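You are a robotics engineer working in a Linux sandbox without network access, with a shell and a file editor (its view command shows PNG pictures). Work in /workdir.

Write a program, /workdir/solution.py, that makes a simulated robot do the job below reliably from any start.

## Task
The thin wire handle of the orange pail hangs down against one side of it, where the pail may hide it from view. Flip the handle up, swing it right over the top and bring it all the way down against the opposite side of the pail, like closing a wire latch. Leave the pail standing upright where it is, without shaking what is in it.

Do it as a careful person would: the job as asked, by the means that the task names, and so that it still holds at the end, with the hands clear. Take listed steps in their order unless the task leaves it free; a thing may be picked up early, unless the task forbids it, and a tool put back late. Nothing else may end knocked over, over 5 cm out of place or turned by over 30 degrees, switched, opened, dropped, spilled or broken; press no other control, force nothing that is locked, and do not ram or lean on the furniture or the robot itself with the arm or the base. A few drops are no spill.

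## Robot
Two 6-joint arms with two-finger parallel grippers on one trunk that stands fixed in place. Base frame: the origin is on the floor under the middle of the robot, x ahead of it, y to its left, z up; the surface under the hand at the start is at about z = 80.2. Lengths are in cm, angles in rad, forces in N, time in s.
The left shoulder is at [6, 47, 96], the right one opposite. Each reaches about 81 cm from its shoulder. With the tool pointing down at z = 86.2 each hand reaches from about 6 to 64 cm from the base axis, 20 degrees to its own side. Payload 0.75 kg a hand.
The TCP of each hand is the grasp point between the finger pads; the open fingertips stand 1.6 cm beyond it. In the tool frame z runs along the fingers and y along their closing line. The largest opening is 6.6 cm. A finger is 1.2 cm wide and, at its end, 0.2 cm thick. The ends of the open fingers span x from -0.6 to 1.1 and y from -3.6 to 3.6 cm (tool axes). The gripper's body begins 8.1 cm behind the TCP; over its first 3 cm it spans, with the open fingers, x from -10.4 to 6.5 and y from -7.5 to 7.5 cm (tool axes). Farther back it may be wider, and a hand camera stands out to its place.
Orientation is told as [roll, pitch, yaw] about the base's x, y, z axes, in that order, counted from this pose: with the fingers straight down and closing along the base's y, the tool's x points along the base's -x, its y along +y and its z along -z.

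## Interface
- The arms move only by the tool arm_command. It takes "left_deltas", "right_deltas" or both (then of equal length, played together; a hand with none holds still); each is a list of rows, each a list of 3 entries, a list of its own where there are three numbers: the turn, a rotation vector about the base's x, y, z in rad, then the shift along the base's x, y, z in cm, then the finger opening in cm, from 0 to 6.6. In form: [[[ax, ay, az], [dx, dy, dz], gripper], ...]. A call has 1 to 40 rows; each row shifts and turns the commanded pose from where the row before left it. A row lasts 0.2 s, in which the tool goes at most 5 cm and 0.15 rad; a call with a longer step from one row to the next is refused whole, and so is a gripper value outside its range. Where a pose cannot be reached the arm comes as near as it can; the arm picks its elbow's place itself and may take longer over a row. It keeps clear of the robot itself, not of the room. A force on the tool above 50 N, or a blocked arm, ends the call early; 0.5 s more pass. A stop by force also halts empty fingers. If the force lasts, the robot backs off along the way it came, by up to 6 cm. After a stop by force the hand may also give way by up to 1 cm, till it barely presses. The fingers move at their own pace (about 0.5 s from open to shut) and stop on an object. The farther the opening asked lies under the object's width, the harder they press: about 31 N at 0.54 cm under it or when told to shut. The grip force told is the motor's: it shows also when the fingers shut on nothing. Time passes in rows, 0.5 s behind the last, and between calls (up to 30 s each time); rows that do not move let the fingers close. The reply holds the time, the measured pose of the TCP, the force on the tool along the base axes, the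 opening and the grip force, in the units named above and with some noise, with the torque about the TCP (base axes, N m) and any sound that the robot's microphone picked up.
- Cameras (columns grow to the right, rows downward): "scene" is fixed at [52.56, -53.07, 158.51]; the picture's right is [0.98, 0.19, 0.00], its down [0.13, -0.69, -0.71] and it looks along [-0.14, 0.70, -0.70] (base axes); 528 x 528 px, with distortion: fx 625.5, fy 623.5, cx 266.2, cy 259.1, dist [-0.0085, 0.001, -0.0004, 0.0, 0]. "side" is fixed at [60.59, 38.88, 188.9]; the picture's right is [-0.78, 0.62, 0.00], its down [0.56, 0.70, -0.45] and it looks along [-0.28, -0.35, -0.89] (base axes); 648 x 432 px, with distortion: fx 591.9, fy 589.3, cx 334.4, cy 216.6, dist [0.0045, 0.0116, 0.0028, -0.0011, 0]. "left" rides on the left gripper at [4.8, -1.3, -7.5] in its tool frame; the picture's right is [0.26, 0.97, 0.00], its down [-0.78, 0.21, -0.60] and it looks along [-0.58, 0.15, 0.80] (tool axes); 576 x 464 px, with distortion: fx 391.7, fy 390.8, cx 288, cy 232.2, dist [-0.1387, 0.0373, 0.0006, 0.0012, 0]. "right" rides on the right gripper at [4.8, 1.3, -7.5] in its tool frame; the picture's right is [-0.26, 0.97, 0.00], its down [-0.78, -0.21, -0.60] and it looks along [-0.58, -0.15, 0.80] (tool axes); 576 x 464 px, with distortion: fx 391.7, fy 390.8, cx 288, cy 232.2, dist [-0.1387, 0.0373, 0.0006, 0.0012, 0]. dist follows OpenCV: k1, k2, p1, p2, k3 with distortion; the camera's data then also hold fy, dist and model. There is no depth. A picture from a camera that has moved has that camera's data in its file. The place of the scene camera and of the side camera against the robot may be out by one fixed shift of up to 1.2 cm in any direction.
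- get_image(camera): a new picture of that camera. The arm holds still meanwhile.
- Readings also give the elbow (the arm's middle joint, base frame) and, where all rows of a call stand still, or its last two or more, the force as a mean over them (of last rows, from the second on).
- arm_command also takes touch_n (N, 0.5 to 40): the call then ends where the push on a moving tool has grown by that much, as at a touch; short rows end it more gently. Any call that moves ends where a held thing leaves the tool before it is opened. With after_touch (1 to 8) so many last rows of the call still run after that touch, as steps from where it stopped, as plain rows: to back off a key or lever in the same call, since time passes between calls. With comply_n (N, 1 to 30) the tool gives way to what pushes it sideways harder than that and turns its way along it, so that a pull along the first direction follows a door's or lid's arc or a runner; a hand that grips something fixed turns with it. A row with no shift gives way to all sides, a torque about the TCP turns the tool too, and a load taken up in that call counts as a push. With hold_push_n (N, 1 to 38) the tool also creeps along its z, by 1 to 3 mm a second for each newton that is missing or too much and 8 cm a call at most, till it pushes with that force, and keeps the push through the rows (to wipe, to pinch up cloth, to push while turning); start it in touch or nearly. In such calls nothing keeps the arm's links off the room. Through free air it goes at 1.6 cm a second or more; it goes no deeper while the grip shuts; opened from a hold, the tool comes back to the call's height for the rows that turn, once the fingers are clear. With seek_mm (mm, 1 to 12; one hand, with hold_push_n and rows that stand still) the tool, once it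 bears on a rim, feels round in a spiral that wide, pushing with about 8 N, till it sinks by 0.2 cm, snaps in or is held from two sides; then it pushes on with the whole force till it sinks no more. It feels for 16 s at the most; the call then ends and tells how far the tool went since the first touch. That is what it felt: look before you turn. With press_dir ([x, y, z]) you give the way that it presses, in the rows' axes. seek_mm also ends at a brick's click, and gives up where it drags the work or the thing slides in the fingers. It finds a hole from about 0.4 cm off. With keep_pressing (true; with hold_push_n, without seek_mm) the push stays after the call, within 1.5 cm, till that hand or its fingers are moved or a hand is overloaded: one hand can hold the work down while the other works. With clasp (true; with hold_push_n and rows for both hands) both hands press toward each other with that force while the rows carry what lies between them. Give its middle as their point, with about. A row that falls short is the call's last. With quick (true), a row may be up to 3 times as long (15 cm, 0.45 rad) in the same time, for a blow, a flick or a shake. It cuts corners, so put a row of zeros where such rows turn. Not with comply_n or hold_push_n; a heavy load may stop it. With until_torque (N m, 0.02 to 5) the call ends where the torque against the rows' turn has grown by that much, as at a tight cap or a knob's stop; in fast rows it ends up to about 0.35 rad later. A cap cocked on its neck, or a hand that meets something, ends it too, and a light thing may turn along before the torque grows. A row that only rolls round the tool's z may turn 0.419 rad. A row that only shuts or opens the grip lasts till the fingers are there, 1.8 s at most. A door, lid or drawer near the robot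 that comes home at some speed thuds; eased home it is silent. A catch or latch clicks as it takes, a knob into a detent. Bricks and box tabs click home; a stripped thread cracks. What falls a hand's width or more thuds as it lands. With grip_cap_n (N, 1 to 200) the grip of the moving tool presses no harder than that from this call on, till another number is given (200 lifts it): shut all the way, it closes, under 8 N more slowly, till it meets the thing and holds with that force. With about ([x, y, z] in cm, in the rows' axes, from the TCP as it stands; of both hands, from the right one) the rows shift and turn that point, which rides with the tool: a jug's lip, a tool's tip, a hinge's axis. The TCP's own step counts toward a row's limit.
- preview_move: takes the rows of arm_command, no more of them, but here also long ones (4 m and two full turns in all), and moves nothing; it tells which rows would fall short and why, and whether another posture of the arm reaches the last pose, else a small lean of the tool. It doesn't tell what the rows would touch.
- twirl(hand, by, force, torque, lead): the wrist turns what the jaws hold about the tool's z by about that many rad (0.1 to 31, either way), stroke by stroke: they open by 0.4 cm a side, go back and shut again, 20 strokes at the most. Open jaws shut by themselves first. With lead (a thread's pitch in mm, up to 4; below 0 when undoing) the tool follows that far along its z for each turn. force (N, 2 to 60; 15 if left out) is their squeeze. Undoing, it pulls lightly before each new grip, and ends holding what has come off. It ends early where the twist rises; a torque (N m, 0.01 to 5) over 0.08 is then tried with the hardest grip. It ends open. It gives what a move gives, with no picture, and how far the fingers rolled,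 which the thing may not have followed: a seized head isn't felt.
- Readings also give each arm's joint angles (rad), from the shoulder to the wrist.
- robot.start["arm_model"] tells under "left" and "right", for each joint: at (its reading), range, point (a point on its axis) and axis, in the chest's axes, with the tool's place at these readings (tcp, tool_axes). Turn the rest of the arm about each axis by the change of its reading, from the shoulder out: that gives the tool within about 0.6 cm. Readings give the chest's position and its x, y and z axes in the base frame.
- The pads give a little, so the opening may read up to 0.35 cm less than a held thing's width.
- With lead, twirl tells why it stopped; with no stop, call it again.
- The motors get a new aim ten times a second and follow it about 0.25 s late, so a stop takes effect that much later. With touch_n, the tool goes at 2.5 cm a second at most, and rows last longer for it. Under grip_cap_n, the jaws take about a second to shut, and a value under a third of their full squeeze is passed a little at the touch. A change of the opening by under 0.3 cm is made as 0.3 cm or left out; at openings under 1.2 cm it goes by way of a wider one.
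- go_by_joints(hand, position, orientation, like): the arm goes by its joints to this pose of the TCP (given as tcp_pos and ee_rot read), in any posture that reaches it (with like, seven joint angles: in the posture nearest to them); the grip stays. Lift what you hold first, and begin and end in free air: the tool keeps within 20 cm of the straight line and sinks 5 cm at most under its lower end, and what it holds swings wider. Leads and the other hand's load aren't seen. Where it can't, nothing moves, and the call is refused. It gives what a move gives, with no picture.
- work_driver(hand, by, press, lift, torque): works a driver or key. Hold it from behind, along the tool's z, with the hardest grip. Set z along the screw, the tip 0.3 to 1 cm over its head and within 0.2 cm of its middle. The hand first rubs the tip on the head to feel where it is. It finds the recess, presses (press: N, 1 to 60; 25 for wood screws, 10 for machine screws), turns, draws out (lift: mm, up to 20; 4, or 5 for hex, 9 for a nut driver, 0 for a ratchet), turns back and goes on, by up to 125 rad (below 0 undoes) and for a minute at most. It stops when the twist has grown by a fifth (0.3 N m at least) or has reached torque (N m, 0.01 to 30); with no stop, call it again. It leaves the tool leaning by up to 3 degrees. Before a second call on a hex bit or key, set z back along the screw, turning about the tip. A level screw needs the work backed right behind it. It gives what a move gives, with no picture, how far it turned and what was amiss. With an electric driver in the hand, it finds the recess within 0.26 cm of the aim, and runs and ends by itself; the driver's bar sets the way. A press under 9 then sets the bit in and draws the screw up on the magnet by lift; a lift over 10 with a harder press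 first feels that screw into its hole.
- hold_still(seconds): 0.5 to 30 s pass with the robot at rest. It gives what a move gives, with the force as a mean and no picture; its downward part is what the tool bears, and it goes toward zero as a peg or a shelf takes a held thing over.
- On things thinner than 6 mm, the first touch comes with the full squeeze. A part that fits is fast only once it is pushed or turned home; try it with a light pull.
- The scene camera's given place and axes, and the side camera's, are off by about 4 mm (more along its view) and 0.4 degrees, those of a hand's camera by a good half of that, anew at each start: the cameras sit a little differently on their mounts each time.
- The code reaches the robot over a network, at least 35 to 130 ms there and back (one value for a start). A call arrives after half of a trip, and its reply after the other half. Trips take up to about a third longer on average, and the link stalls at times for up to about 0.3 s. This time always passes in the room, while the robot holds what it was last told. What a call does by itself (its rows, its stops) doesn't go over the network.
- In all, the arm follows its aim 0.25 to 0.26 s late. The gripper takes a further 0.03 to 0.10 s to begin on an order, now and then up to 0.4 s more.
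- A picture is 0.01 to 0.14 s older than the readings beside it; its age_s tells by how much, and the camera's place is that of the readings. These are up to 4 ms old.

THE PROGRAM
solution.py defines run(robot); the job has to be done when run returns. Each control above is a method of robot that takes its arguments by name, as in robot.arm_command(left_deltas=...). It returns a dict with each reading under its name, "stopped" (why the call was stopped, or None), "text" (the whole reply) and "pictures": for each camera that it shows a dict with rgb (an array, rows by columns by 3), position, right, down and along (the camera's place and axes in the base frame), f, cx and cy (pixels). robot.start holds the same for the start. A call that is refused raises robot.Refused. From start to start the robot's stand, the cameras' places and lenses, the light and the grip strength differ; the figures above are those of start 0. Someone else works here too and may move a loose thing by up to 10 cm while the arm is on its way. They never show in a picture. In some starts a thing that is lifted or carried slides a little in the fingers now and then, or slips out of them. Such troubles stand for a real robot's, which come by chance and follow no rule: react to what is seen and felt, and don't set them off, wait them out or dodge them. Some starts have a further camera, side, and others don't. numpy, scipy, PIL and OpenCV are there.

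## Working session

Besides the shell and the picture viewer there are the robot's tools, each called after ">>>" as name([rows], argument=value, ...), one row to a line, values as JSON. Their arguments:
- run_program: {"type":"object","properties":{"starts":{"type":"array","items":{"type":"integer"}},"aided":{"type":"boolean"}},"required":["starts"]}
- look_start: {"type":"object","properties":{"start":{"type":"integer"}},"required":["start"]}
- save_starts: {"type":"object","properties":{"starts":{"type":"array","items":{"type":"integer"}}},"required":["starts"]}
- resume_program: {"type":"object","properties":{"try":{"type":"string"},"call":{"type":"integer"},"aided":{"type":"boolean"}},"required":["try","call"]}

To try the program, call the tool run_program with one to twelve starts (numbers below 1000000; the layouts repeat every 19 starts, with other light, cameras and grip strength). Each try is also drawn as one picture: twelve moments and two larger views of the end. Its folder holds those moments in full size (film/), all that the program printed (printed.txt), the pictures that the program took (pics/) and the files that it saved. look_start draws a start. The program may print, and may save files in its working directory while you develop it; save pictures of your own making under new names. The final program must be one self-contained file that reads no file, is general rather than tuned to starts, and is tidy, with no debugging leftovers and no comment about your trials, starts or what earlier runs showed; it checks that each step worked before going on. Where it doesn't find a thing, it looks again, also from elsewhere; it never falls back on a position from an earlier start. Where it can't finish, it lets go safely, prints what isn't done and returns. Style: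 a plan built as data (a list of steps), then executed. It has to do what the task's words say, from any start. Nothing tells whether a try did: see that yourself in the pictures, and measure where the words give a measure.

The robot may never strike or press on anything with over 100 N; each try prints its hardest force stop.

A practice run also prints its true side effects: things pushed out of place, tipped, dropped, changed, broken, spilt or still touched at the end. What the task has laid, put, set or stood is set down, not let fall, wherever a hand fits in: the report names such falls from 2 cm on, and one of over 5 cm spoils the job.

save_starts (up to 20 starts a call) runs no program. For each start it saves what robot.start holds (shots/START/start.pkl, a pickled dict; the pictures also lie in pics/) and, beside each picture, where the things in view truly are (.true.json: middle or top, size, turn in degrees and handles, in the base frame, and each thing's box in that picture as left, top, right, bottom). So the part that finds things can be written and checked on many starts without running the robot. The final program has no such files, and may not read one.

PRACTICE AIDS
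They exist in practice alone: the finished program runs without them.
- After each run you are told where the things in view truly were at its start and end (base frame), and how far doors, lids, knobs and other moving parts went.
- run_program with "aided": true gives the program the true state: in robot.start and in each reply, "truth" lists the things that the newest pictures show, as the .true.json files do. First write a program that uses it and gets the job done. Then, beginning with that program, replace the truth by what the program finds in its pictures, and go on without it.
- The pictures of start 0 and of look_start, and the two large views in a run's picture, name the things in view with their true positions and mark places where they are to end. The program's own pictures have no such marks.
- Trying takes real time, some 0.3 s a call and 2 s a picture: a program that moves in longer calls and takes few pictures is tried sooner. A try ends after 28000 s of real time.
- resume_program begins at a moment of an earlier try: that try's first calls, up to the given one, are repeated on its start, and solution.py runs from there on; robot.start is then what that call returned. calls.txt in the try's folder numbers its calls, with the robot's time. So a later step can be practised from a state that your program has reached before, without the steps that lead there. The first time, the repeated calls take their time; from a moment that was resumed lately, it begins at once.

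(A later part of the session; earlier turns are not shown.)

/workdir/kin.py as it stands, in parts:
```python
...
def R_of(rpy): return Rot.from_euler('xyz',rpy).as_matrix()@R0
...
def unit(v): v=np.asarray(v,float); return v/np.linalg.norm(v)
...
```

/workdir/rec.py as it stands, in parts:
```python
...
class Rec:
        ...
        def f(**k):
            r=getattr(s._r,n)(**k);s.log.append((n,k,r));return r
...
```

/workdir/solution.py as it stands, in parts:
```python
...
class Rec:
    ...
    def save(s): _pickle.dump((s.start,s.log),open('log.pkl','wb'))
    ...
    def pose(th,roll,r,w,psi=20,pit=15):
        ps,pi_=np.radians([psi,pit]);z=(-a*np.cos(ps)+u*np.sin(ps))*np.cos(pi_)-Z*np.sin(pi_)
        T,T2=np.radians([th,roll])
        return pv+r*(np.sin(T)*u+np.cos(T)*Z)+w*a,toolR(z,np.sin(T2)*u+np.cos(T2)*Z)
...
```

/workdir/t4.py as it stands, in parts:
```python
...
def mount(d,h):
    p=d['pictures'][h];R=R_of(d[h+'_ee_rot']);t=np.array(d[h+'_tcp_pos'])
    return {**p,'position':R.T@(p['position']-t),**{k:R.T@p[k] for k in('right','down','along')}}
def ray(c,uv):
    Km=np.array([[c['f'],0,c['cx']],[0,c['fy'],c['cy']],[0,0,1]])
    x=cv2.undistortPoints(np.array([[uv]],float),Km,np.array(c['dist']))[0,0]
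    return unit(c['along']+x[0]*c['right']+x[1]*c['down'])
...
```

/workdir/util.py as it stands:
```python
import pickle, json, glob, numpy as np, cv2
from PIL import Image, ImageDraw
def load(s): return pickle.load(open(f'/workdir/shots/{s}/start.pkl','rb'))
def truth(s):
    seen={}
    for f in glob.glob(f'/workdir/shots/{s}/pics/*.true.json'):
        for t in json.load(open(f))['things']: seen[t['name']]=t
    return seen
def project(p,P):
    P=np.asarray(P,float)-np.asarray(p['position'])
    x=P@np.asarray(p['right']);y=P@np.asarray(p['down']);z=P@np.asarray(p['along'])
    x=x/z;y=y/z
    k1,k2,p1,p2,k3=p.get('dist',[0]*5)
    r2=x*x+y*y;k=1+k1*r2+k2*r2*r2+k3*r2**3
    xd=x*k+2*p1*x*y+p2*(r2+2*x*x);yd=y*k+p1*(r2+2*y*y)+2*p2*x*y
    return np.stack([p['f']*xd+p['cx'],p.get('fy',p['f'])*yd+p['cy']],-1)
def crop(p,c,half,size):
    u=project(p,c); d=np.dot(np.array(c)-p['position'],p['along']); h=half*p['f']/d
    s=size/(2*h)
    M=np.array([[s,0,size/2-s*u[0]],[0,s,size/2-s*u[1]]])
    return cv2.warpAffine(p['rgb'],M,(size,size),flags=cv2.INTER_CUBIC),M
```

View /workdir/viz/z.png

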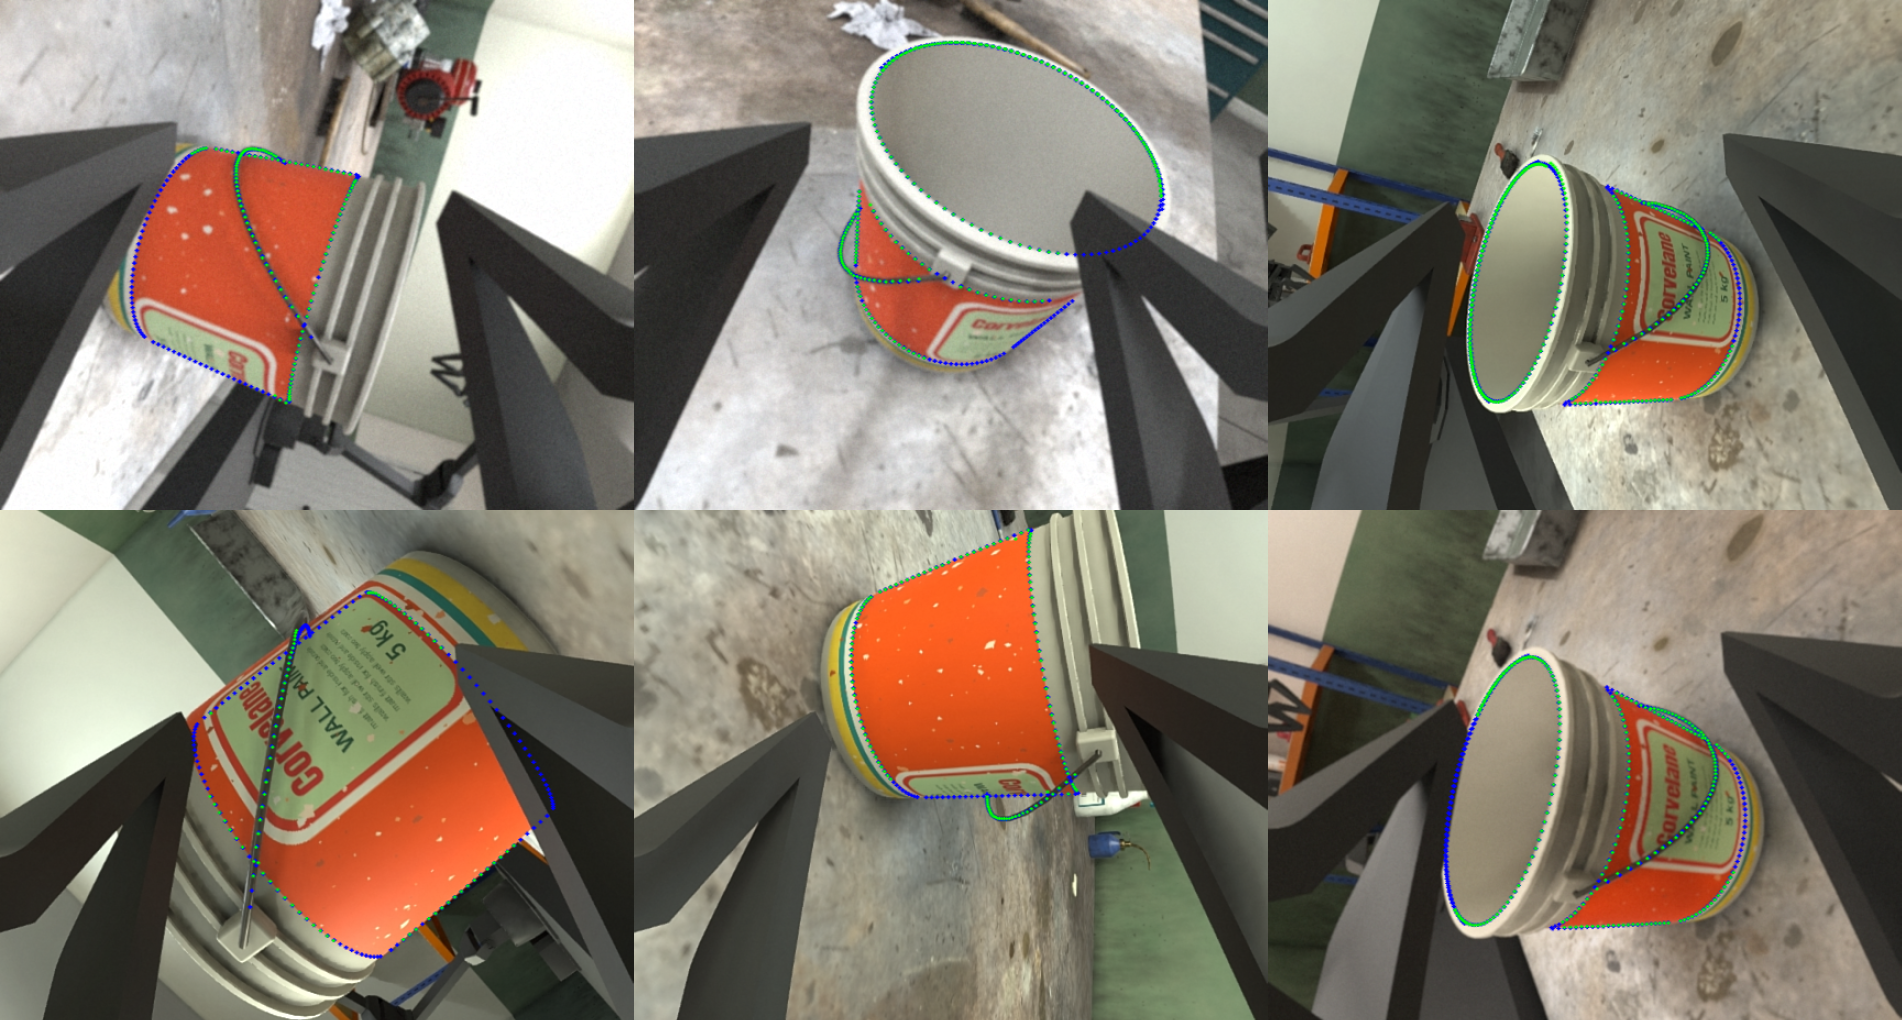

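```bash
cd /workdir; cat > t5.py <<'EOF'
from t4 import *
d=load(0);c=mount(d,'right');C=c['position']
def plane(g,a,b):
    n=np.cross(ray(c,a),ray(c,b));return unit(n),unit(n)@(C-[0,g,0])
def line(pl):
    A=np.array([p[0] for p in pl]);b=np.array([p[1] for p in pl])
    for z in(1.6,0,-2,-4):print('  ',z,np.linalg.lstsq(A[:,:2],b-A[:,2]*z,rcond=None)[0])
print('left outer');line([plane(-3.3,(158,174),(0,267)),plane(-1.03,(238,153),(130,219)),plane(0,(278,143),(130,247))])
print('right outer');line([plane(3.3,(423,110),(575,123)),plane(1.03,(331,131),(460,158)),plane(0,(290,142),(425,190))])
print('left inner');line([plane(-3.3,(178,203),(135,463)),(np.array([0,1,0]),0)])
print('right inner');line([plane(3.3,(419,147),(568,463)),(np.array([0,1,0]),0)])
print('pad near edge');line([plane(1.03,(324.5,131),(385,215)),(np.array([0,1,0]),0)])
line([plane(-1.03,(244,152),(148,260)),(np.array([0,1,0]),0)])
line([plane(3.3,(416,110),(460,126)),(np.array([0,1,0]),0)])
EOF
python3 t5.py
```

```text
left outer
   1.6 [ 1.02 -0.09]
   0 [ 1.33 -0.79]
   -2 [ 1.72 -1.68]
   -4 [ 2.12 -2.56]
right outer
   1.6 [1.02 0.11]
   0 [1.36 0.75]
   -2 [1.8  1.55]
   -4 [2.23 2.34]
left inner
   1.6 [-0.01  0.  ]
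   0 [-0.36  0.  ]
   -2 [-0.8  0. ]
   -4 [-1.24  0.  ]
right inner
   1.6 [ 0.09 -0.  ]
   0 [-0.14  0.  ]
   -2 [-0.43  0.  ]
   -4 [-0.73  0.  ]
pad near edge
   1.6 [ 1.14 -0.  ]
   0 [ 1.83 -0.  ]
   -2 [ 2.7 -0. ]
   -4 [ 3.57 -0.  ]
   1.6 [ 0.99 -0.  ]
   0 [1.41 0.  ]
   -2 [ 1.93 -0.  ]
   -4 [ 2.46 -0.  ]
   1.6 [ 1.04 -0.  ]
   0 [ 1.46 -0.  ]
   -2 [ 1.99 -0.  ]
   -4 [ 2.52 -0.  ]
```

```bash
cd /workdir; mkdir -p src; cat > src/a_head.py <<'EOF'
"""Swing the wire bail of the orange pail over the top to its opposite side.

One hand comes in along the hinge and takes a leg of the bail loosely between
its fingers, as in a fork.  It carries the wire round the hinge and lays it
against the far wall, so the pail itself is never held or pushed.

Lengths are in cm and angles in rad, unless a name or a comment says degrees.
"""
from collections import namedtuple

import cv2
import numpy as np
from scipy.ndimage import gaussian_filter1d, map_coordinates, maximum_filter1d
from scipy.spatial.transform import Rotation

X, Y, Z = np.eye(3)
DEG = np.pi / 180


class Trouble(Exception):
    """A step did not have the effect that it should have."""


# ---------------------------------------------------------------- geometry

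def unit(v):
    return v / np.maximum(np.linalg.norm(v, axis=-1, keepdims=True), 1e-12)


def rotation(vector):
    return Rotation.from_rotvec(vector).as_matrix()


def rotation_vector(matrix):
    return Rotation.from_matrix(matrix).as_rotvec()


def ring(radius, height, azimuth):
    return np.stack(np.broadcast_arrays(radius * np.cos(azimuth), radius * np.sin(azimuth), height), -1)


EOF
cat > src/b_model.py <<'EOF'
# ---------------------------------------------------------------- shapes
# The pail's frame has its origin in the middle of the hinge, y along the hinge
# and z up.  The bail's angle counts from upright toward +x.

BENCH_Z = 80.2                      # roughly; only where the search begins
HINGE_HEIGHT = 16.5
RIM_Z, RIM_INNER, RIM_OUTER = 2.55, 8.75, 9.45
WALL_RADIUS, WALL_TAPER = 8.86, 0.073
RIBS_Z, BAND_TOP_Z, BAND_FOOT_Z, STRIPE_Z = -0.7, -1.85, -13.3, -14.1
BAIL_HALF_WIDTH, BAIL_REACH, BAIL_FULLNESS = 10.15, 13.3, 0.75
BAIL_REST = 139 * DEG               # where the bail lies against the wall

# In the tool's frame: the edge that ends a finger, and how the finger grows behind it.
TIP_Z, TIP_MIDDLE_X, TIP_HALF_WIDTH = 1.6, 0.4, 0.5
FINGER_FLARE, FINGER_WEDGE = 0.21, 0.42
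WIDE_OPEN = 6.6

ORANGE_EDGE, TEAL_STRIPE, RIM_EDGE, WIRE, FINGER_EDGE = range(5)

# Points on lines that show in a picture, each with its line's direction, the
# direction in which it looks across the line, and the kind of line.
Outline = namedtuple("Outline", "points along across kinds")


def join_outlines(parts):
    """One Outline from parts (points, along, across, kind, shown)."""
    columns = [[np.broadcast_to(value, points.shape)[shown] for value in (points, along, across)]
               + [np.full(len(points), kind)[shown]] for points, along, across, kind, shown in parts]
    return Outline(*(np.concatenate(column) for column in zip(*columns)))


def wall_radius(z):
    return WALL_RADIUS + WALL_TAPER * z


def bail_radial(angle):
    return np.array([np.sin(angle), 0.0, np.cos(angle)])


def bail_points(angle, phase):
    """The wire, from the lug at +y (phase 0) to the lug at -y (phase pi)."""
    return (np.multiply.outer(BAIL_REACH * np.sin(phase) ** BAIL_FULLNESS, bail_radial(angle))
            + np.multiply.outer(BAIL_HALF_WIDTH * np.cos(phase), Y))


def in_sight(points, eye):
    """Which points the pail's own body does not hide from the eye."""
    rays = points + unit(eye - points) * np.arange(0.8, 25, 0.5)[:, None, None]
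    z = rays[..., 2]
    body = np.where(z > RIBS_Z, RIM_OUTER, wall_radius(z) - 0.15)
    return ~((z < RIM_Z) & (np.hypot(rays[..., 0], rays[..., 1]) < body)).any(0)


def body_outline(eye):
    """The lines on the pail's body that show from the eye, in the pail's frame."""
    azimuth = np.linspace(0, 2 * np.pi, 120, endpoint=False)
    tangent = ring(1, 0, azimuth + np.pi / 2)
    facing = np.arctan2(eye[1], eye[0])
    half = np.arccos(np.clip(wall_radius(eye[2]) / np.hypot(eye[0], eye[1]), -1, 1))
    front = np.cos(azimuth - facing) > np.cos(0.9 * half)
    parts = [(ring(RIM_INNER, RIM_Z, azimuth), tangent, ring(1, 0, azimuth), RIM_EDGE,
              np.full(len(azimuth), eye[2] > RIM_Z + 4))]
    for z, across, kind in ((BAND_TOP_Z, Z, ORANGE_EDGE), (BAND_FOOT_Z, -Z, ORANGE_EDGE),
                            (STRIPE_Z, -Z, TEAL_STRIPE)):
        points = ring(wall_radius(z), z, azimuth)
        parts.append((points, tangent, across, kind, front & in_sight(points, eye)))
    z = np.linspace(BAND_FOOT_Z + 0.4, BAND_TOP_Z - 0.4, 24)
    for flank in (facing - half, facing + half):
        points = ring(wall_radius(z), z, flank)
        parts.append((points, ring(WALL_TAPER, 1, flank), ring(1, 0, flank), ORANGE_EDGE, in_sight(points, eye)))
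    return join_outlines(parts)


def wire_outline(eye, angle):
    """The stretch of the wire that shows from the eye, in the pail's frame."""
    phase = np.pi / 2 + 1.5 * np.sin(np.linspace(-1.3, 1.3, 70))
    points = bail_points(angle, phase)
    along = bail_points(angle, phase + 1e-3) - points
    return join_outlines([(points, along, bail_radial(angle + np.pi / 2), WIRE, in_sight(points, eye))])


def finger_point(side, opening, back, edge, outer):
    """A point on one of a finger's four long edges, so far back from its tip, in the tool's frame."""
    return np.stack(np.broadcast_arrays(TIP_MIDDLE_X + edge * (TIP_HALF_WIDTH + FINGER_FLARE * back),
                                        side * (opening / 2 + outer * (0.1 + FINGER_WEDGE * back)),
                                        TIP_Z - back), -1)


def finger_outline(opening):
    """The silhouette of both fingertips as the hand's camera sees it, in the tool's frame."""
    back = np.linspace(0.2, 1.6, 12)
    every = np.ones(len(back), bool)
    parts = []
    for side in (-1, 1):
        for edge, outer, across in ((1, 1, X), (-1, 0, -side * Y)):
            points = finger_point(side, opening, back, edge, outer)
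            parts.append((points, points[1] - points[0], across, FINGER_EDGE, every))
        tip = finger_point(side, opening, 0.0, np.linspace(-0.7, 0.7, len(back)), 0)
        parts.append((tip, X, -side * Y, FINGER_EDGE, every))
    return join_outlines(parts)


EOF
cat > src/c_view.py <<'EOF'
# ---------------------------------------------------------------- pictures

PROFILE_STEP = 0.05                 # spacing of the samples across a line


class View:
    """A picture with its camera.  Those of a hand also know the tool's pose."""

    def __init__(self, picture, tool=None, opening=WIDE_OPEN, mount_shift=np.zeros(3)):
        self.axes = np.array([picture[name] for name in ("right", "down", "along")], float)
        self.position = np.array(picture["position"], float)
        self.focus = np.array([picture["f"], picture.get("fy", picture["f"])])
        self.middle = np.array([picture["cx"], picture["cy"]])
        self.distortion = picture.get("dist", np.zeros(5))
        rgb = cv2.GaussianBlur(np.asarray(picture["rgb"], np.float32), (0, 0), 0.7)
        self.warmth = (rgb[..., 0] - rgb[..., 1]) / (rgb.sum(-1) + 30)
        self.light = np.log(rgb.max(-1) + 10)
        self.whole = np.ones(self.light.shape, np.uint8)
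        self.clear = self.whole.copy()
        self.tool, self.opening = tool, opening
        if tool is not None:
            self.position += tool[1] @ mount_shift
            self._mask_fingers()

    def _mask_fingers(self):
        tcp, axes = self.tool
        for side in (-1, 1):
            corners = np.concatenate([finger_point(side, self.opening, np.linspace(0, 6, 7), edge, outer)
                                      for edge in (-1, 1) for outer in (0, 1)])
            hull = cv2.convexHull(self.project(tcp + corners @ axes.T).astype(np.int32))
            cv2.fillConvexPoly(self.clear, hull, 0)
            cv2.polylines(self.clear, [hull], True, 0, 9)

    def depth(self, points):
        return np.maximum((points - self.position) @ self.axes[2], 1.0)

    def project(self, points):
        flat = (points - self.position) @ self.axes[:2].T / self.depth(points)[..., None]
        x, y = flat[..., 0], flat[..., 1]
        k1, k2, p1, p2, k3 = self.distortion
        r2 = np.minimum(x * x + y * y, 2.0)
        radial = 1 + r2 * (k1 + r2 * (k2 + r2 * k3))
        bent = np.stack([x * radial + 2 * p1 * x * y + p2 * (r2 + 2 * x * x),
                         y * radial + 2 * p2 * x * y + p1 * (r2 + 2 * y * y)], -1)
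        return bent * self.focus + self.middle

    @staticmethod
    def sample(channel, pixels, order=1):
        return map_coordinates(channel, [pixels[..., 1], pixels[..., 0]], order=order)


def line_strength(kinds, warmth, light):
    """How much each sample of a profile looks like its kind of line; 1 is just enough."""
    def at(profile, offset):
        return np.roll(profile, -round(offset / PROFILE_STEP), axis=1)

    warmth, light = (gaussian_filter1d(profile, 1.0, axis=1) for profile in (warmth, light))
    warmest_beyond = at(maximum_filter1d(warmth, 13, axis=1), 0.65)
    orange = (at(warmth, -0.25) > 0.17) & (at(warmth, -0.45) > 0.17) & (warmest_beyond < 0.15)
    brightening = at(light, 0.1) - at(light, -0.1)
    strength = {
        ORANGE_EDGE: orange * (at(warmth, -0.1) - at(warmth, 0.1)) / 0.07,
        TEAL_STRIPE: (np.minimum(at(warmth, -0.45), at(warmth, 0.45)) - gaussian_filter1d(warmth, 3, axis=1)) / 0.06,
        RIM_EDGE: brightening / 0.04,
        WIRE: (np.minimum(at(light, -0.35), at(light, 0.35)) - gaussian_filter1d(light, 1.8, axis=1)) / 0.17,
        FINGER_EDGE: brightening * (at(light, -0.2) < np.log(120)) / 0.2,
    }
    return np.select([kinds[:, None] == kind for kind in strength], list(strength.values()))


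# Per outline point: whether it lies in the picture, whether its line was found
# there, at which pixel, and the direction and scale (cm a pixel) across the line.
Matches = namedtuple("Matches", "shown found pixels normals scale")


def match_lines(view, outline, place, reach):
    """Search the picture across each line of the outline, up to reach to either side.

    place takes the outline's points to the frame in which the camera is given.
    """
    points = place(outline.points)
    pixels = view.project(points)
    along = unit(view.project(place(outline.points + 0.01 * unit(outline.along))) - pixels)
    normals = along[:, ::-1] * [-1, 1]
    outward = view.project(place(outline.points + 0.01 * outline.across)) - pixels
    normals *= np.where((outward * normals).sum(1) < 0, -1, 1)[:, None]
    scale = view.depth(points) / view.focus[0]

    offsets = np.arange(-reach - 1, reach + 1.001, PROFILE_STEP)
    spots = pixels[:, None] + offsets[:, None] * (normals / scale[:, None])[:, None]
    usable = view.whole if FINGER_EDGE in outline.kinds else view.clear
    blocked = maximum_filter1d(view.sample(usable, spots, 0) == 0, 9, axis=1)
    strength = line_strength(outline.kinds, view.sample(view.warmth, spots), view.sample(view.light, spots))
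    before, after = np.roll(strength, 1, axis=1), np.roll(strength, -1, axis=1)
    peaks = ((strength > 1) & (strength > before) & (strength >= after) & (np.minimum(before, after) > 0)
             & ~blocked & (np.abs(offsets) <= reach))
    best = (peaks * np.minimum(strength, 3) * np.exp(-(offsets / reach) ** 2)).argmax(1)
    pick = np.arange(len(best)), best
    bend = np.minimum(before[pick] - 2 * strength[pick] + after[pick], -1e-6)
    offset = offsets[best] + PROFILE_STEP * np.clip((before[pick] - after[pick]) / (2 * bend), -1, 1)
    found = peaks[pick]
    return Matches(found | ~blocked[:, len(offsets) // 2], found,
                   pixels + normals * (offset / scale)[:, None], normals, scale)


def fit_lines(view, model, start, prior, covariance, reaches):
    """Move a model's parameters until its lines lie on those in the picture.

    model(x) gives (outline, place), where place(x, points) puts the outline's points
    into the camera's frame.  Gives the parameters, their covariance, and the kinds of
    the lines' points that should show and of those that do.
    """
    x, stiffness = np.array(start, float), np.linalg.inv(covariance)
    for reach in reaches:
        outline, place = model(x)
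        match = match_lines(view, outline, lambda points: place(x, points), reach)

        def misses(state):
            apart = view.project(place(state, outline.points)) - match.pixels
            return (apart * match.normals).sum(1) * match.scale

        slopes = np.stack([misses(x + 1e-4 * e) - misses(x) for e in np.eye(len(x))], 1) / 1e-4
        for _ in range(4):
            miss = misses(x)
            weights = match.found / (1 + (miss / (0.3 * reach)) ** 2) ** 2 / (0.08 + 0.2 * reach) ** 2
            information = stiffness + slopes.T @ (weights[:, None] * slopes)
            x -= np.linalg.solve(information, stiffness @ (x - prior) + slopes.T @ (weights * miss))
    agree = match.found & (np.abs(misses(x)) < 0.06 + 0.5 * match.scale)
    return x, np.linalg.inv(information), outline.kinds[match.shown], outline.kinds[agree]


def fit_mount(view):
    """How far the hand's camera sits from its told place, judged by the fingertips; None if unsure."""
    tcp, axes = view.tool
    outline = finger_outline(view.opening)

    def model(_):
        return outline, lambda shift, points: tcp + (points - shift) @ axes.T

    shift, _, _, agree = fit_lines(view, model, np.zeros(3), np.zeros(3), 0.3 ** 2 * np.eye(3),
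                                   (0.8, 0.6, 0.4, 0.2, 0.15))
    return shift if len(agree) > 0.75 * len(outline.kinds) else None


EOF
cat > mk.py <<'EOF'
import glob,sys
def text(): return ''.join(open(f).read() for f in sorted(glob.glob('/workdir/src/*.py')))
if __name__=='__main__':
    t=text();open('/workdir/sol.py','w').write(t)
    if len(sys.argv)>1:
        open('/workdir/solution.py','w').write(t if sys.argv[1]=='final' else t+open('/workdir/'+sys.argv[1]).read())
EOF
python3 mk.py; cat > t6.py <<'EOF'
from util import *
from sol import *
from kin import R_of
np.set_printoptions(precision=2,suppress=True,linewidth=170)
out=[];ims=[]
for s in range(19):
    d=load(s);row=[]
    for h in('left','right'):
        tool=(np.array(d[h+'_tcp_pos']),R_of(d[h+'_ee_rot']));v=View(d['pictures'][h],tool,d[h+'_opening'])
        sh=fit_mount(v);print(s,h,sh,end=' | ')
        if sh is not None:out.append(sh)
        v=View(d['pictures'][h],tool,d[h+'_opening'],sh if sh is not None else np.zeros(3));im=d['pictures'][h]['rgb'].copy()
        im[v.clear==0]=im[v.clear==0]//2+np.array([0,0,90],np.uint8)
        for q in v.project(tool[0]+finger_outline(6.6).points@tool[1].T):cv2.circle(im,(int(q[0]*16),int(q[1]*16)),16,(0,255,0),-1,cv2.LINE_AA,4)
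        ims.append(im)
print();print(np.mean(out,0),np.std(out,0))
Image.fromarray(np.vstack([np.hstack(ims[i:i+3]) for i in (0,3)])).save('viz/z.png')
EOF
python3 t6.py
```

```text
0 left [ 0.45  0.06 -0.17] | 0 right [-0.11 -0.03  0.02] | 1 left [-0.09 -0.02 -0.36] | 1 right [0.12 0.06 0.06] | 2 left [-0.05 -0.04 -0.08] | 2 right [-0.21  0.05  0.4 ] | 3 left [ 0.36 -0.31 -0.31] | 3 right [-0.15  0.28  0.17] | 4 left [-0.12 -0.   -0.05] | 4 right [ 0.09  0.24 -0.27] | 5 left [ 0.05 -0.03  0.12] | 5 right [0.05 0.13 0.26] | 6 left [-0.32 -0.06  0.59] | 6 right [ 0.31  0.27 -0.33] | 7 left [ 0.3  -0.33 -0.01] | 7 right [ 0.11 -0.21  0.07] | 8 left None | 8 right [ 0.    0.39 -0.04] | 9 left [-0.06 -0.03  0.14] | 9 right [-0.14  0.1   0.19] | 10 left [-0.06 -0.01  0.03] | 10 right [ 0.39  0.29 -0.06] | 11 left [-0.01  0.33  0.08] | 11 right [-0.07  0.22  0.14] | 12 left [0.17 0.05 0.08] | 12 right [ 0.21  0.21 -0.06] | 13 left [-0.11 -0.26  0.15] | 13 right [ 0.03 -0.02 -0.26] | 14 left [ 0.09  0.01 -0.21] | 14 right [0.05 0.31 0.35] | 15 left [-0.04  0.06 -0.09] | 15 right [-0.05 -0.   -0.01] | 16 left [ 0.14  0.05 -0.01] | 16 right [-0.01  0.06 -0.1 ] | 17 left [ 0.21 -0.13 -0.24] | 17 right [-0.01  0.14  0.09] | 18 left [ 0.16 -0.17 -0.17] | 18 right [ 0.27  0.16 -0.25] | 
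[ 0.05  0.05 -0.  ] [0.17 0.17 0.21]
```

View /workdir/viz/z.png

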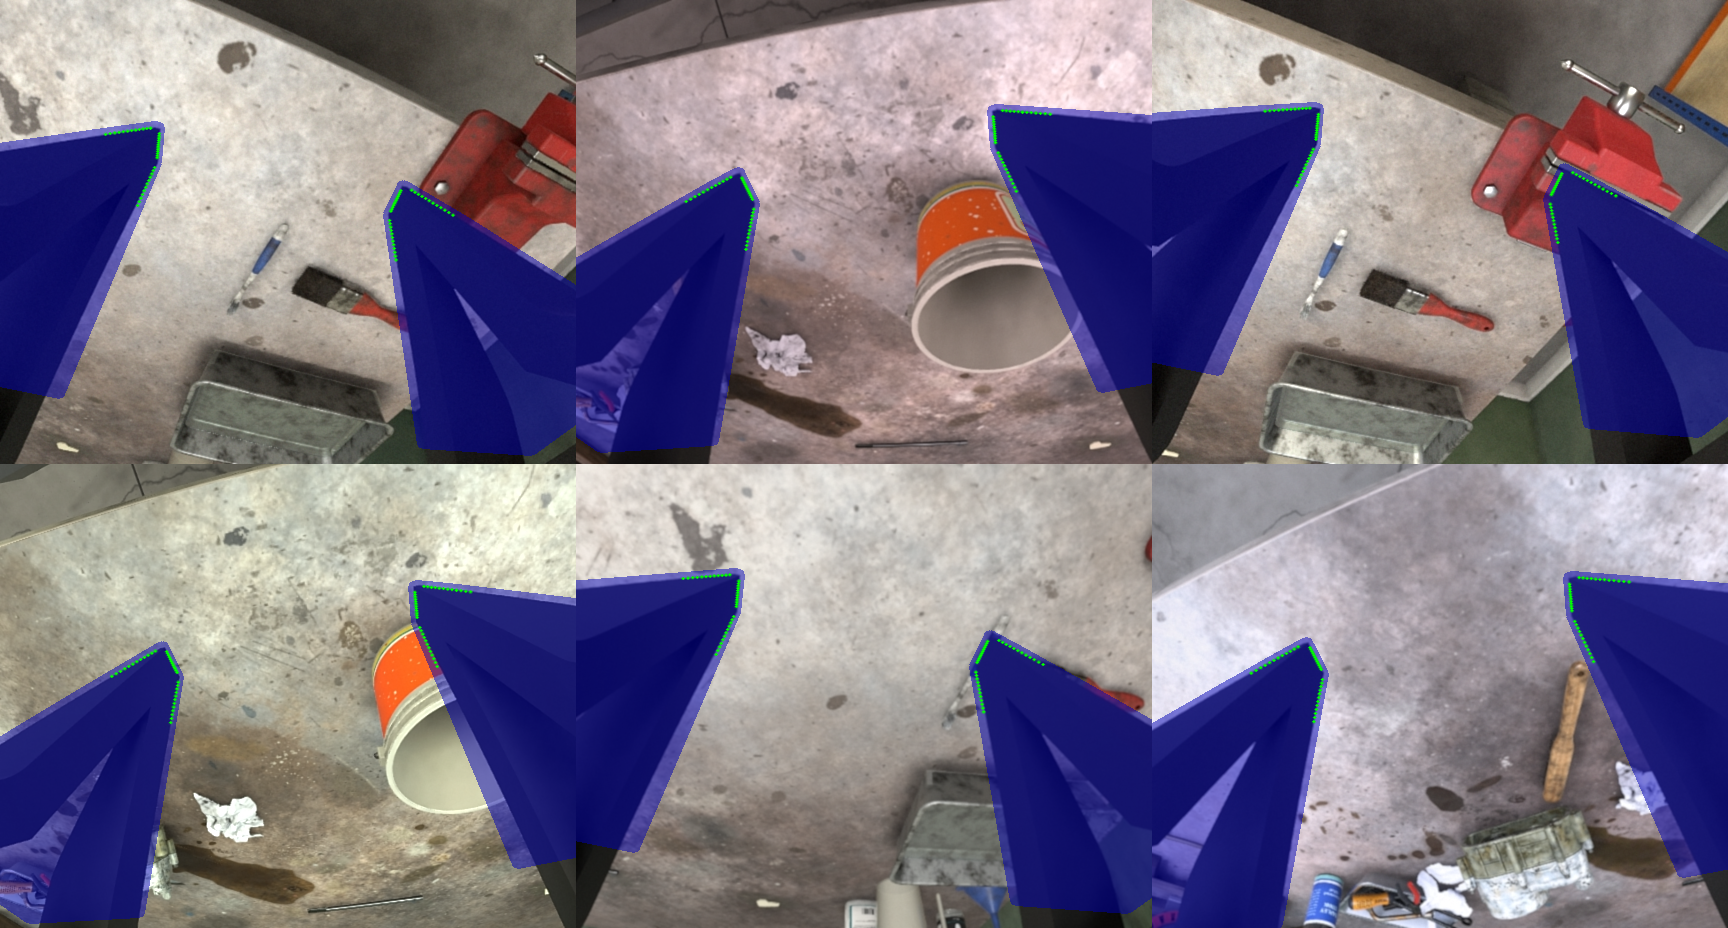

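```bash
cd /workdir; sed -i 's/np.linspace(0, 6, 7), edge, outer/np.linspace(0, 7.5, 11), edge, outer/' src/c_view.py; cat > src/d_pail.py <<'EOF'
# ---------------------------------------------------------------- finding the pail
# The state holds the hinge's middle (in the terms of the tool's readings), the
# pail's yaw, the bail's angle, and the turn from the hand's true to its read orientation.

CENTRE, YAW, BAIL, TWIST = slice(0, 3), 3, 4, slice(5, 8)


def spread(centre, yaw, bail, twist):
    """A covariance of the state from standard deviations (cm, degrees)."""
    return np.diag(np.r_[np.broadcast_to(centre, 3), yaw * DEG, bail * DEG, [twist * DEG] * 3] ** 2)


def pail_pose(view, state):
    """The pail's origin and axes as they appear to a camera at its told place."""
    origin, axes = state[CENTRE], rotation(state[YAW] * Z)
    if view.tool is None:
        return origin, axes
    twist = rotation(state[TWIST])
    return view.tool[0] + twist @ (origin - view.tool[0]), twist @ axes


def pail_model(view, with_wire):
    def model(state):
        origin, axes = pail_pose(view, state)
        eye = (view.position - origin) @ axes
        outline = body_outline(eye)
        if with_wire:
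            outline = Outline(*map(np.concatenate, zip(outline, wire_outline(eye, state[BAIL]))))
        on_wire = (outline.kinds == WIRE)[:, None]

        def place(other, points):
            origin, axes = pail_pose(view, other)
            swung = points @ rotation((other[BAIL] - state[BAIL]) * Y).T
            return origin + np.where(on_wire, swung, points) @ axes.T
        return outline, place
    return model


# body and wire count the outline's points that agree with the picture; share is
# their part of those that should show, and band counts those on the orange band.
Sighting = namedtuple("Sighting", "state covariance body band wire share")


def fit_pail(view, start, prior, covariance, reaches, with_wire):
    state, after, shown, agree = fit_lines(view, pail_model(view, with_wire), start, prior, covariance, reaches)
    body = np.sum(agree != WIRE)
    return Sighting(state, after, body, np.sum(agree == ORANGE_EDGE), np.sum(agree == WIRE),
                    body / max(np.sum(shown != WIRE), 1))


def rim_candidates(view, count=4):
    """Places on the bench over which the picture shows a ring like the pail's rim."""
    cell, hinge_z = 0.3, BENCH_Z + HINGE_HEIGHT
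    xs, ys = np.arange(15, 105, cell), np.arange(-70, 70, cell)
    plane = np.stack(np.broadcast_arrays(xs[None], ys[:, None], hinge_z + RIM_Z), -1)
    pixels = view.project(plane)
    light = cv2.GaussianBlur(view.sample(view.light, pixels), (0, 0), 1.0)
    clear = cv2.erode(view.sample(view.clear, pixels, 0), np.ones((7, 7), np.uint8))
    slope = np.stack(np.gradient(light)[::-1], -1)
    slope *= (clear / (np.linalg.norm(slope, axis=-1) + 0.02))[..., None]
    ticks = np.arange(-35, 36) * cell
    offsets = np.stack(np.meshgrid(ticks, ticks), -1)
    near_rim = np.exp(-((np.linalg.norm(offsets, axis=-1) - RIM_INNER) / 0.35) ** 2)
    kernel = unit(offsets) * near_rim[..., None]
    score = sum(cv2.filter2D(slope[..., k], -1, kernel[..., k], borderType=cv2.BORDER_CONSTANT) for k in (0, 1))
    places = []
    for _ in range(count):
        row, column = np.unravel_index(score.argmax(), score.shape)
        places.append([xs[column], ys[row], hinge_z])
        cv2.circle(score, (int(column), int(row)), 8, float(score.min()), -1)
    return places


def find_pail(view):
    """The pail's body, searched for over the whole bench in one picture; None if it is not there."""
    sightings = []
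    for place in rim_candidates(view):
        state = np.r_[place, 0, BAIL_REST, 0, 0, 0]
        sightings.append(fit_pail(view, state, state, spread([4, 4, 1.5], 1, 1, 4), (1.2, 0.8, 0.5, 0.3), False))
    best = max(sightings, key=lambda sighting: sighting.body + sighting.band)
    return best if best.body >= 70 and best.share > 0.45 else None


def wire_evidence(view, state):
    """How many points of the wire the picture shows where the state has them."""
    origin, axes = pail_pose(view, state)
    outline = wire_outline((view.position - origin) @ axes, state[BAIL])
    if not len(outline.kinds):
        return 0
    return match_lines(view, outline, lambda points: origin + points @ axes.T, 0.3).found.sum()


def scan_wire(sighted, index, values):
    """The wire's evidence in some (view, state) pairs for each value of one entry of the state."""
    evidence = np.zeros(len(values))
    for view, state in sighted:
        trial = state.copy()
        for k, trial[index] in enumerate(values):
            evidence[k] += wire_evidence(view, trial)
    return gaussian_filter1d(evidence, 0.7)


EOF
python3 mk.py; cat > t7.py <<'EOF'
from util import *
from sol import *
from kin import R_of
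import time
np.set_printoptions(precision=2,suppress=True,linewidth=170)
FX=[]
for s in range(19):
    d=load(s);t=truth(s)['wire bail'];pv=np.array(t['pivot']);ty=np.degrees(np.arctan2(t['axis'][0],-t['axis'][1]))
    for c in d['pictures']:
        tool=(np.array(d[c+'_tcp_pos']),R_of(d[c+'_ee_rot'])) if c in('left','right') else None
        v=View(d['pictures'][c],tool);t0=time.time();f=find_pail(v)
        if f is None:
            if tool is None:print(s,c,None)
            continue
        yaws=np.arange(-180,180,3.);e=scan_wire([(v,f.state)],YAW,yaws*DEG);k=e.argmax();far=np.abs((yaws-yaws[k]+180)%360-180)>20
        print(s,c.ljust(5),f.state[:3]-pv,f.body,f.band,round(f.share,2),'yaw err',round(yaws[k]-ty),e[k].round(),e[far].max().round(),round(time.time()-t0,1))
        if tool is None:FX.append((s,c,f.state,pv,ty))
pickle.dump(FX,open('fx.pkl','wb'))
EOF
python3 t7.py
```

```text
0 scene [-0.21 -0.7   1.59] 168 48 0.65 yaw err -1 32.0 12.0 0.3
0 right [-0.67  0.32  0.41] 157 67 0.76 yaw err -175 0.0 0.0 0.2
0 side  [-1.39 -0.38  0.94] 151 31 0.66 yaw err 2 32.0 14.0 0.2
1 scene [-0.63 -0.69  1.09] 138 18 0.72 yaw err -2 56.0 22.0 0.2
1 right [-0.95  1.95  0.19] 117 57 0.81 yaw err 7 5.0 3.0 0.2
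1 side  [-0.54 -0.48  0.83] 149 35 0.63 yaw err -2 15.0 4.0 0.2
2 scene [-0.63 -1.13  0.93] 163 71 0.58 yaw err 1 24.0 4.0 0.2
2 side  [ 0.37 -0.49  1.16] 116 0 0.68 yaw err 1 41.0 23.0 0.2
3 scene [0.62 0.41 0.63] 124 5 0.57 yaw err 3 38.0 25.0 0.2
3 side  [-0.13  0.8   1.11] 131 35 0.64 yaw err 0 20.0 8.0 0.2
4 scene [-1.39  0.58  1.18] 149 29 0.67 yaw err -1 48.0 33.0 0.2
4 side  [-0.7  -0.19  1.29] 126 6 0.61 yaw err -1 36.0 24.0 0.2
5 scene [-0.34 -0.37  1.39] 160 43 0.71 yaw err -1 34.0 18.0 0.2
5 side  [ 0.08 -1.1   1.5 ] 141 37 0.73 yaw err -1 18.0 9.0 0.2
6 scene [0.06 0.23 0.88] 146 26 0.66 yaw err 3 50.0 33.0 0.2
6 left  [-0.89 -0.    0.77] 115 36 0.61 yaw err -150 1.0 1.0 0.3
6 side  [-1.01 -0.09  1.28] 120 0 0.81 yaw err -6 16.0 13.0 0.2
7 scene None
7 right [-0.37 -0.28  0.52] 157 70 0.8 yaw err -160 1.0 0.0 0.2
7 side  [0.81 0.17 1.31] 135 15 0.68 yaw err 5 12.0 5.0 0.2
8 scene [-0.19 -0.36  1.23] 199 79 0.71 yaw err -1 23.0 5.0 0.2
8 side  [0.89 0.28 1.22] 120 0 1.0 yaw err -7 57.0 21.0 0.2
9 scene [ 0.16 -0.5   2.23] 147 27 0.67 yaw err 1 48.0 24.0 0.2
9 right [-1.79  2.42  0.32] 94 36 0.73 yaw err -149 2.0 2.0 0.2
9 side  [-1.16  0.19  1.16] 156 36 0.66 yaw err 1 23.0 7.0 0.2
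10 scene [ 1.19 -0.71  1.31] 150 30 0.73 yaw err 2 61.0 27.0 0.2
10 side  [-0.73 -0.95  1.44] 161 42 0.76 yaw err -1 19.0 8.0 0.2
11 scene [0.7  0.4  0.14] 138 18 0.61 yaw err -3 47.0 32.0 0.2
11 right [-0.32 -1.24  0.47] 175 76 0.75 yaw err -156 2.0 2.0 0.2
11 side  [0.16 0.44 0.89] 134 15 0.65 yaw err -3 21.0 9.0 0.2
12 scene [-1.11  0.63  1.99] 174 54 0.66 yaw err 0 32.0 12.0 0.2
12 right [-3.64 -0.13 -2.27] 110 42 0.54 yaw err -177 0.0 0.0 0.2
12 side  [-0.69  0.57  0.98] 131 13 0.85 yaw err -6 7.0 6.0 0.2
13 scene [-1.19  1.75  1.93] 204 84 0.73 yaw err 0 16.0 2.0 0.2
13 side  [-0.69 -0.19  1.17] 130 10 0.62 yaw err -180 0.0 0.0 0.2
14 scene [-0.14  0.58  1.29] 136 16 0.68 yaw err -1 50.0 18.0 0.2
14 right [-1.28  1.38  0.83] 132 60 0.8 yaw err 5 2.0 2.0 0.2
14 side  [0.34 0.75 1.07] 135 16 0.64 yaw err -1 20.0 8.0 0.2
15 scene [ 0.08 -0.16  0.22] 222 83 0.79 yaw err 0 20.0 4.0 0.2
15 side  [ 0.26 -0.69  0.83] 164 45 0.73 yaw err 0 21.0 8.0 0.2
16 scene [0.6  1.14 0.69] 138 18 0.71 yaw err -3 59.0 33.0 0.2
16 right [-0.24 -0.26  0.03] 188 68 0.7 yaw err -159 1.0 0.0 0.2
16 side  [0.39 0.9  0.34] 146 26 0.63 yaw err 0 27.0 10.0 0.2
17 scene [-0.37 -0.88  0.56] 150 30 0.64 yaw err 0 23.0 8.0 0.2
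17 side  [ 0.09 -0.81  1.48] 120 0 0.63 yaw err 0 34.0 29.0 0.2
18 scene [-0.86 -0.64  0.58] 133 13 0.62 yaw err -3 43.0 33.0 0.2
18 right [-0.22  0.23  0.07] 165 73 0.76 yaw err -156 1.0 1.0 0.2
18 side  [ 0.25 -0.85  1.07] 122 2 0.66 yaw err 3 51.0 20.0 0.2
```

```bash
cd /workdir; cat > ba2.py <<'EOF'
from util import *
import sol
from sol import *
from kin import R_of
np.set_printoptions(precision=2,suppress=True,linewidth=170)
VS,_=pickle.load(open('vs2.pkl','rb'));items=[];mounts={}
for v in VS:
    w=View(v['p'],(v['tcp'],v['R']),v['g']);m=fit_mount(w)
    if m is not None:mounts.setdefault(v['run'],[]).append(m)
for k,m in mounts.items():print(k,len(m),np.mean(m,0),np.std(m,0))
for v in VS:
    w=View(v['p'],(v['tcp'],v['R']),v['g'],np.median(mounts[v['run']],0));yaw=np.arctan2(v['Rp'][1,0],v['Rp'][0,0])
    tw=np.median([u['x'][:3] for u in VS if u['run']==v['run']],0)
    prior=np.r_[v['pv'],yaw,BAIL_REST,tw];x=prior.copy();x[:3]+=np.median([u['x'][3:] for u in VS if u['run']==v['run']],0)
    items.append([w,x,prior,spread(.6,.3,.05,1.5),v['run']])
for s,c,x,pv,ty in pickle.load(open('fx.pkl','rb')):
    x=x.copy();x[3]=ty*DEG;items.append([View(load(s)['pictures'][c]),x,np.r_[pv,ty*DEG,BAIL_REST,0,0,0],spread(.7,.7,.05,1),(s,c)])
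names='RIM_Z RIM_INNER WALL_RADIUS WALL_TAPER BAND_TOP_Z BAND_FOOT_Z STRIPE_Z BAIL_HALF_WIDTH BAIL_REACH BAIL_FULLNESS'.split()
for n in names:
    if n not in('WALL_TAPER','BAIL_REACH','BAIL_FULLNESS'):setattr(sol,n,getattr(sol,n)*1.015)
real_sight=sol.in_sight;real_join=sol.join_outlines
for it in range(7):
    H=np.zeros((10,10));g=np.zeros(10);res={k:[] for k in range(4)}
    for item in items:
        v,x,prior,C,tag=item
        f=fit_pail(v,x,prior,C,(.8,.5,.3,.2) if it<2 else (.3,.2),True);x=item[1]=f.state
        shown=[]
        def rec(parts): shown.append([p[4] for p in parts]);return real_join(parts)
        sol.join_outlines=rec;out,place=pail_model(v,True)(x)
        m=match_lines(v,out,lambda p:place(x,p),.25)
        def miss(x2,P):return ((v.project(place(x2,P))-m.pixels)*m.normals).sum(1)*m.scale
        r=miss(x,out.points);Jx=np.stack([miss(x+1e-4*e,out.points)-r for e in np.eye(8)],1)/1e-4;Js=[]
        for n in names:
            q=list(shown);sol.join_outlines=lambda parts:real_join([p[:4]+(s,) for p,s in zip(parts,q.pop(0))])
            setattr(sol,n,getattr(sol,n)+1e-4);Js.append((miss(x,pail_model(v,True)(x)[0].points)-r)/1e-4);setattr(sol,n,getattr(sol,n)-1e-4)
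        sol.join_outlines=real_join;Js=np.array(Js).T
        w=m.found/(1+(r/.06)**2)**2/(.05+.7*m.scale)**2;Ci=np.linalg.inv(C)
        A=Ci+Jx.T@(w[:,None]*Jx);B=Js.T@(w[:,None]*Jx);gx=Ci@(x-prior)+Jx.T@(w*r)
        H+=Js.T@(w[:,None]*Js)-B@np.linalg.solve(A,B.T);g+=Js.T@(w*r)-B@np.linalg.solve(A,gx)
        if v.tool is not None:
            for k in res:res[k]+=list(r[m.found&(out.kinds==k)])
        if it==6 and v.tool is not None:print(tag,f.body,f.band,f.wire,round(f.share,2),x[:3]-prior[:3],np.degrees(x[5:]))
    d=-np.linalg.solve(H,g)
    for n,e in zip(names,d):setattr(sol,n,getattr(sol,n)+e)
    print({n:round(float(getattr(sol,n)),3) for n in names},[np.median(np.abs(r)).round(3) for r in res.values()])
print(np.sqrt(np.diag(np.linalg.inv(H))))
print('fixed',np.mean([i[1][:3]-i[2][:3] for i in items if i[0].tool is None],0))
EOF
time python3 ba2.py
```

```text
003_start15 12 [-0.    0.02 -0.1 ] [0.03 0.02 0.03]
003_start1 12 [0.14 0.08 0.04] [0.02 0.03 0.03]
003_start13 12 [-0.02  0.   -0.28] [0.03 0.05 0.05]
{'RIM_Z': 2.55, 'RIM_INNER': 8.854, 'WALL_RADIUS': 8.967, 'WALL_TAPER': 0.073, 'BAND_TOP_Z': -1.989, 'BAND_FOOT_Z': -13.538, 'STRIPE_Z': -14.321, 'BAIL_HALF_WIDTH': 10.226, 'BAIL_REACH': 13.311, 'BAIL_FULLNESS': 0.734} [np.float64(0.016), np.float64(0.016), np.float64(0.01), np.float64(0.02)]
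{'RIM_Z': 2.538, 'RIM_INNER': 8.853, 'WALL_RADIUS': 8.973, 'WALL_TAPER': 0.074, 'BAND_TOP_Z': -2.023, 'BAND_FOOT_Z': -13.571, 'STRIPE_Z': -14.343, 'BAIL_HALF_WIDTH': 10.206, 'BAIL_REACH': 13.341, 'BAIL_FULLNESS': 0.729} [np.float64(0.013), np.float64(0.016), np.float64(0.009), np.float64(0.016)]
{'RIM_Z': 2.531, 'RIM_INNER': 8.854, 'WALL_RADIUS': 8.977, 'WALL_TAPER': 0.074, 'BAND_TOP_Z': -2.036, 'BAND_FOOT_Z': -13.588, 'STRIPE_Z': -14.353, 'BAIL_HALF_WIDTH': 10.198, 'BAIL_REACH': 13.36, 'BAIL_FULLNESS': 0.728} [np.float64(0.011), np.float64(0.018), np.float64(0.008), np.float64(0.017)]
{'RIM_Z': 2.528, 'RIM_INNER': 8.854, 'WALL_RADIUS': 8.978, 'WALL_TAPER': 0.074, 'BAND_TOP_Z': -2.042, 'BAND_FOOT_Z': -13.597, 'STRIPE_Z': -14.358, 'BAIL_HALF_WIDTH': 10.194, 'BAIL_REACH': 13.371, 'BAIL_FULLNESS': 0.727} [np.float64(0.011), np.float64(0.019), np.float64(0.008), np.float64(0.017)]
{'RIM_Z': 2.526, 'RIM_INNER': 8.854, 'WALL_RADIUS': 8.979, 'WALL_TAPER': 0.074, 'BAND_TOP_Z': -2.044, 'BAND_FOOT_Z': -13.602, 'STRIPE_Z': -14.36, 'BAIL_HALF_WIDTH': 10.192, 'BAIL_REACH': 13.377, 'BAIL_FULLNESS': 0.727} [np.float64(0.011), np.float64(0.021), np.float64(0.008), np.float64(0.017)]
{'RIM_Z': 2.525, 'RIM_INNER': 8.854, 'WALL_RADIUS': 8.98, 'WALL_TAPER': 0.074, 'BAND_TOP_Z': -2.046, 'BAND_FOOT_Z': -13.604, 'STRIPE_Z': -14.36, 'BAIL_HALF_WIDTH': 10.191, 'BAIL_REACH': 13.38, 'BAIL_FULLNESS': 0.727} [np.float64(0.011), np.float64(0.021), np.float64(0.008), np.float64(0.017)]
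003_start15 139 48 33 0.6 [ 0.01 -0.01  0.19] [-0.87  0.08  1.22]
003_start15 170 76 41 0.66 [0.03 0.12 0.21] [-0.58  0.4   1.18]
003_start15 77 71 43 0.6 [0.11 0.23 0.17] [-0.53  0.42  1.02]
003_start15 112 74 28 0.66 [0.07 0.23 0.16] [-0.35  0.4   1.22]
003_start15 75 60 24 0.67 [0.12 0.21 0.16] [-0.22  0.22  1.28]
003_start15 110 73 27 0.64 [0.11 0.27 0.15] [-0.18  0.28  1.1 ]
003_start15 164 74 44 0.65 [0.05 0.14 0.26] [-0.49  0.32  1.07]
003_start15 155 51 33 0.62 [0.07 0.09 0.18] [-0.58  0.35  1.17]
003_start15 149 83 15 0.75 [ 0.02 -0.05  0.21] [-0.44  0.48  1.63]
003_start15 131 98 27 0.74 [0.18 0.05 0.1 ] [-0.26  0.3   0.99]
003_start15 83 58 22 0.76 [0.17 0.11 0.06] [-0.54  0.47  1.22]
003_start15 73 54 25 0.8 [0.15 0.08 0.07] [-0.55  0.43  1.39]
003_start1 171 53 33 0.65 [-0.02  0.24 -0.31] [-2.33 -3.25  2.25]
003_start1 219 86 43 0.74 [-0.03  0.42 -0.19] [-2.74 -3.59  1.42]
003_start1 74 74 44 0.8 [-0.18  0.28 -0.23] [-2.54 -3.45  1.25]
003_start1 77 57 29 0.58 [-0.13  0.17 -0.18] [-2.57 -3.78  2.17]
003_start1 56 40 31 0.52 [-0.23  0.24 -0.1 ] [-3.34 -3.87  2.  ]
003_start1 78 58 30 0.58 [-0.13  0.16 -0.22] [-2.6  -3.81  2.17]
003_start1 221 89 45 0.75 [-0.06  0.38 -0.15] [-2.9  -3.77  1.55]
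003_start1 152 55 32 0.6 [-0.12  0.34 -0.26] [-2.67 -3.59  1.62]
003_start1 149 63 29 0.7 [-0.1   0.29 -0.27] [-2.69 -3.4   1.78]
003_start1 127 89 29 0.72 [-0.13  0.28 -0.14] [-1.52 -3.69  2.02]
003_start1 62 36 30 0.59 [-0.14  0.34 -0.11] [-2.32 -3.54  1.9 ]
003_start1 69 46 29 0.69 [-0.21  0.33 -0.12] [-2.27 -3.53  1.84]
003_start13 34 0 1 0.13 [ 0.3  -0.49 -0.13] [-2.12  0.93 -2.41]
003_start13 196 86 42 0.75 [ 0.1  -0.1  -0.07] [-0.42  0.73 -2.35]
003_start13 86 85 44 0.83 [-0.24 -0.2  -0.24] [-1.16  0.86 -2.58]
003_start13 78 60 40 0.58 [-0.14 -0.39 -0.53] [-1.29  0.93 -1.25]
003_start13 73 55 35 0.6 [-0.15 -0.31 -0.46] [-1.47  0.93 -1.59]
003_start13 80 60 26 0.58 [-0.12 -0.37 -0.41] [-1.61  0.8  -1.18]
003_start13 192 87 43 0.74 [ 0.09 -0.11  0.01] [-0.49  0.3  -2.19]
003_start13 156 54 32 0.63 [-0.04 -0.15 -0.12] [-0.62  0.63 -2.49]
003_start13 143 63 19 0.71 [-0.08 -0.16 -0.45] [-1.04  0.72 -2.49]
003_start13 129 99 29 0.76 [ 0.02 -0.   -0.52] [-1.94  0.72 -1.62]
003_start13 72 45 27 0.64 [-0.11 -0.12 -0.52] [-1.73  0.86 -1.9 ]
003_start13 73 52 26 0.76 [-0.17 -0.1  -0.56] [-1.61  1.14 -1.81]
{'RIM_Z': 2.524, 'RIM_INNER': 8.854, 'WALL_RADIUS': 8.98, 'WALL_TAPER': 0.074, 'BAND_TOP_Z': -2.046, 'BAND_FOOT_Z': -13.605, 'STRIPE_Z': -14.361, 'BAIL_HALF_WIDTH': 10.19, 'BAIL_REACH': 13.382, 'BAIL_FULLNESS': 0.727} [np.float64(0.011), np.float64(0.022), np.float64(0.008), np.float64(0.017)]
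[0.02 0.01 0.02 0.   0.02 0.03 0.03 0.02 0.02 0.01]
fixed [-0.15 -0.12  0.11]
real	0m20.300s
user	0m19.686s
sys	0m0.579s
```

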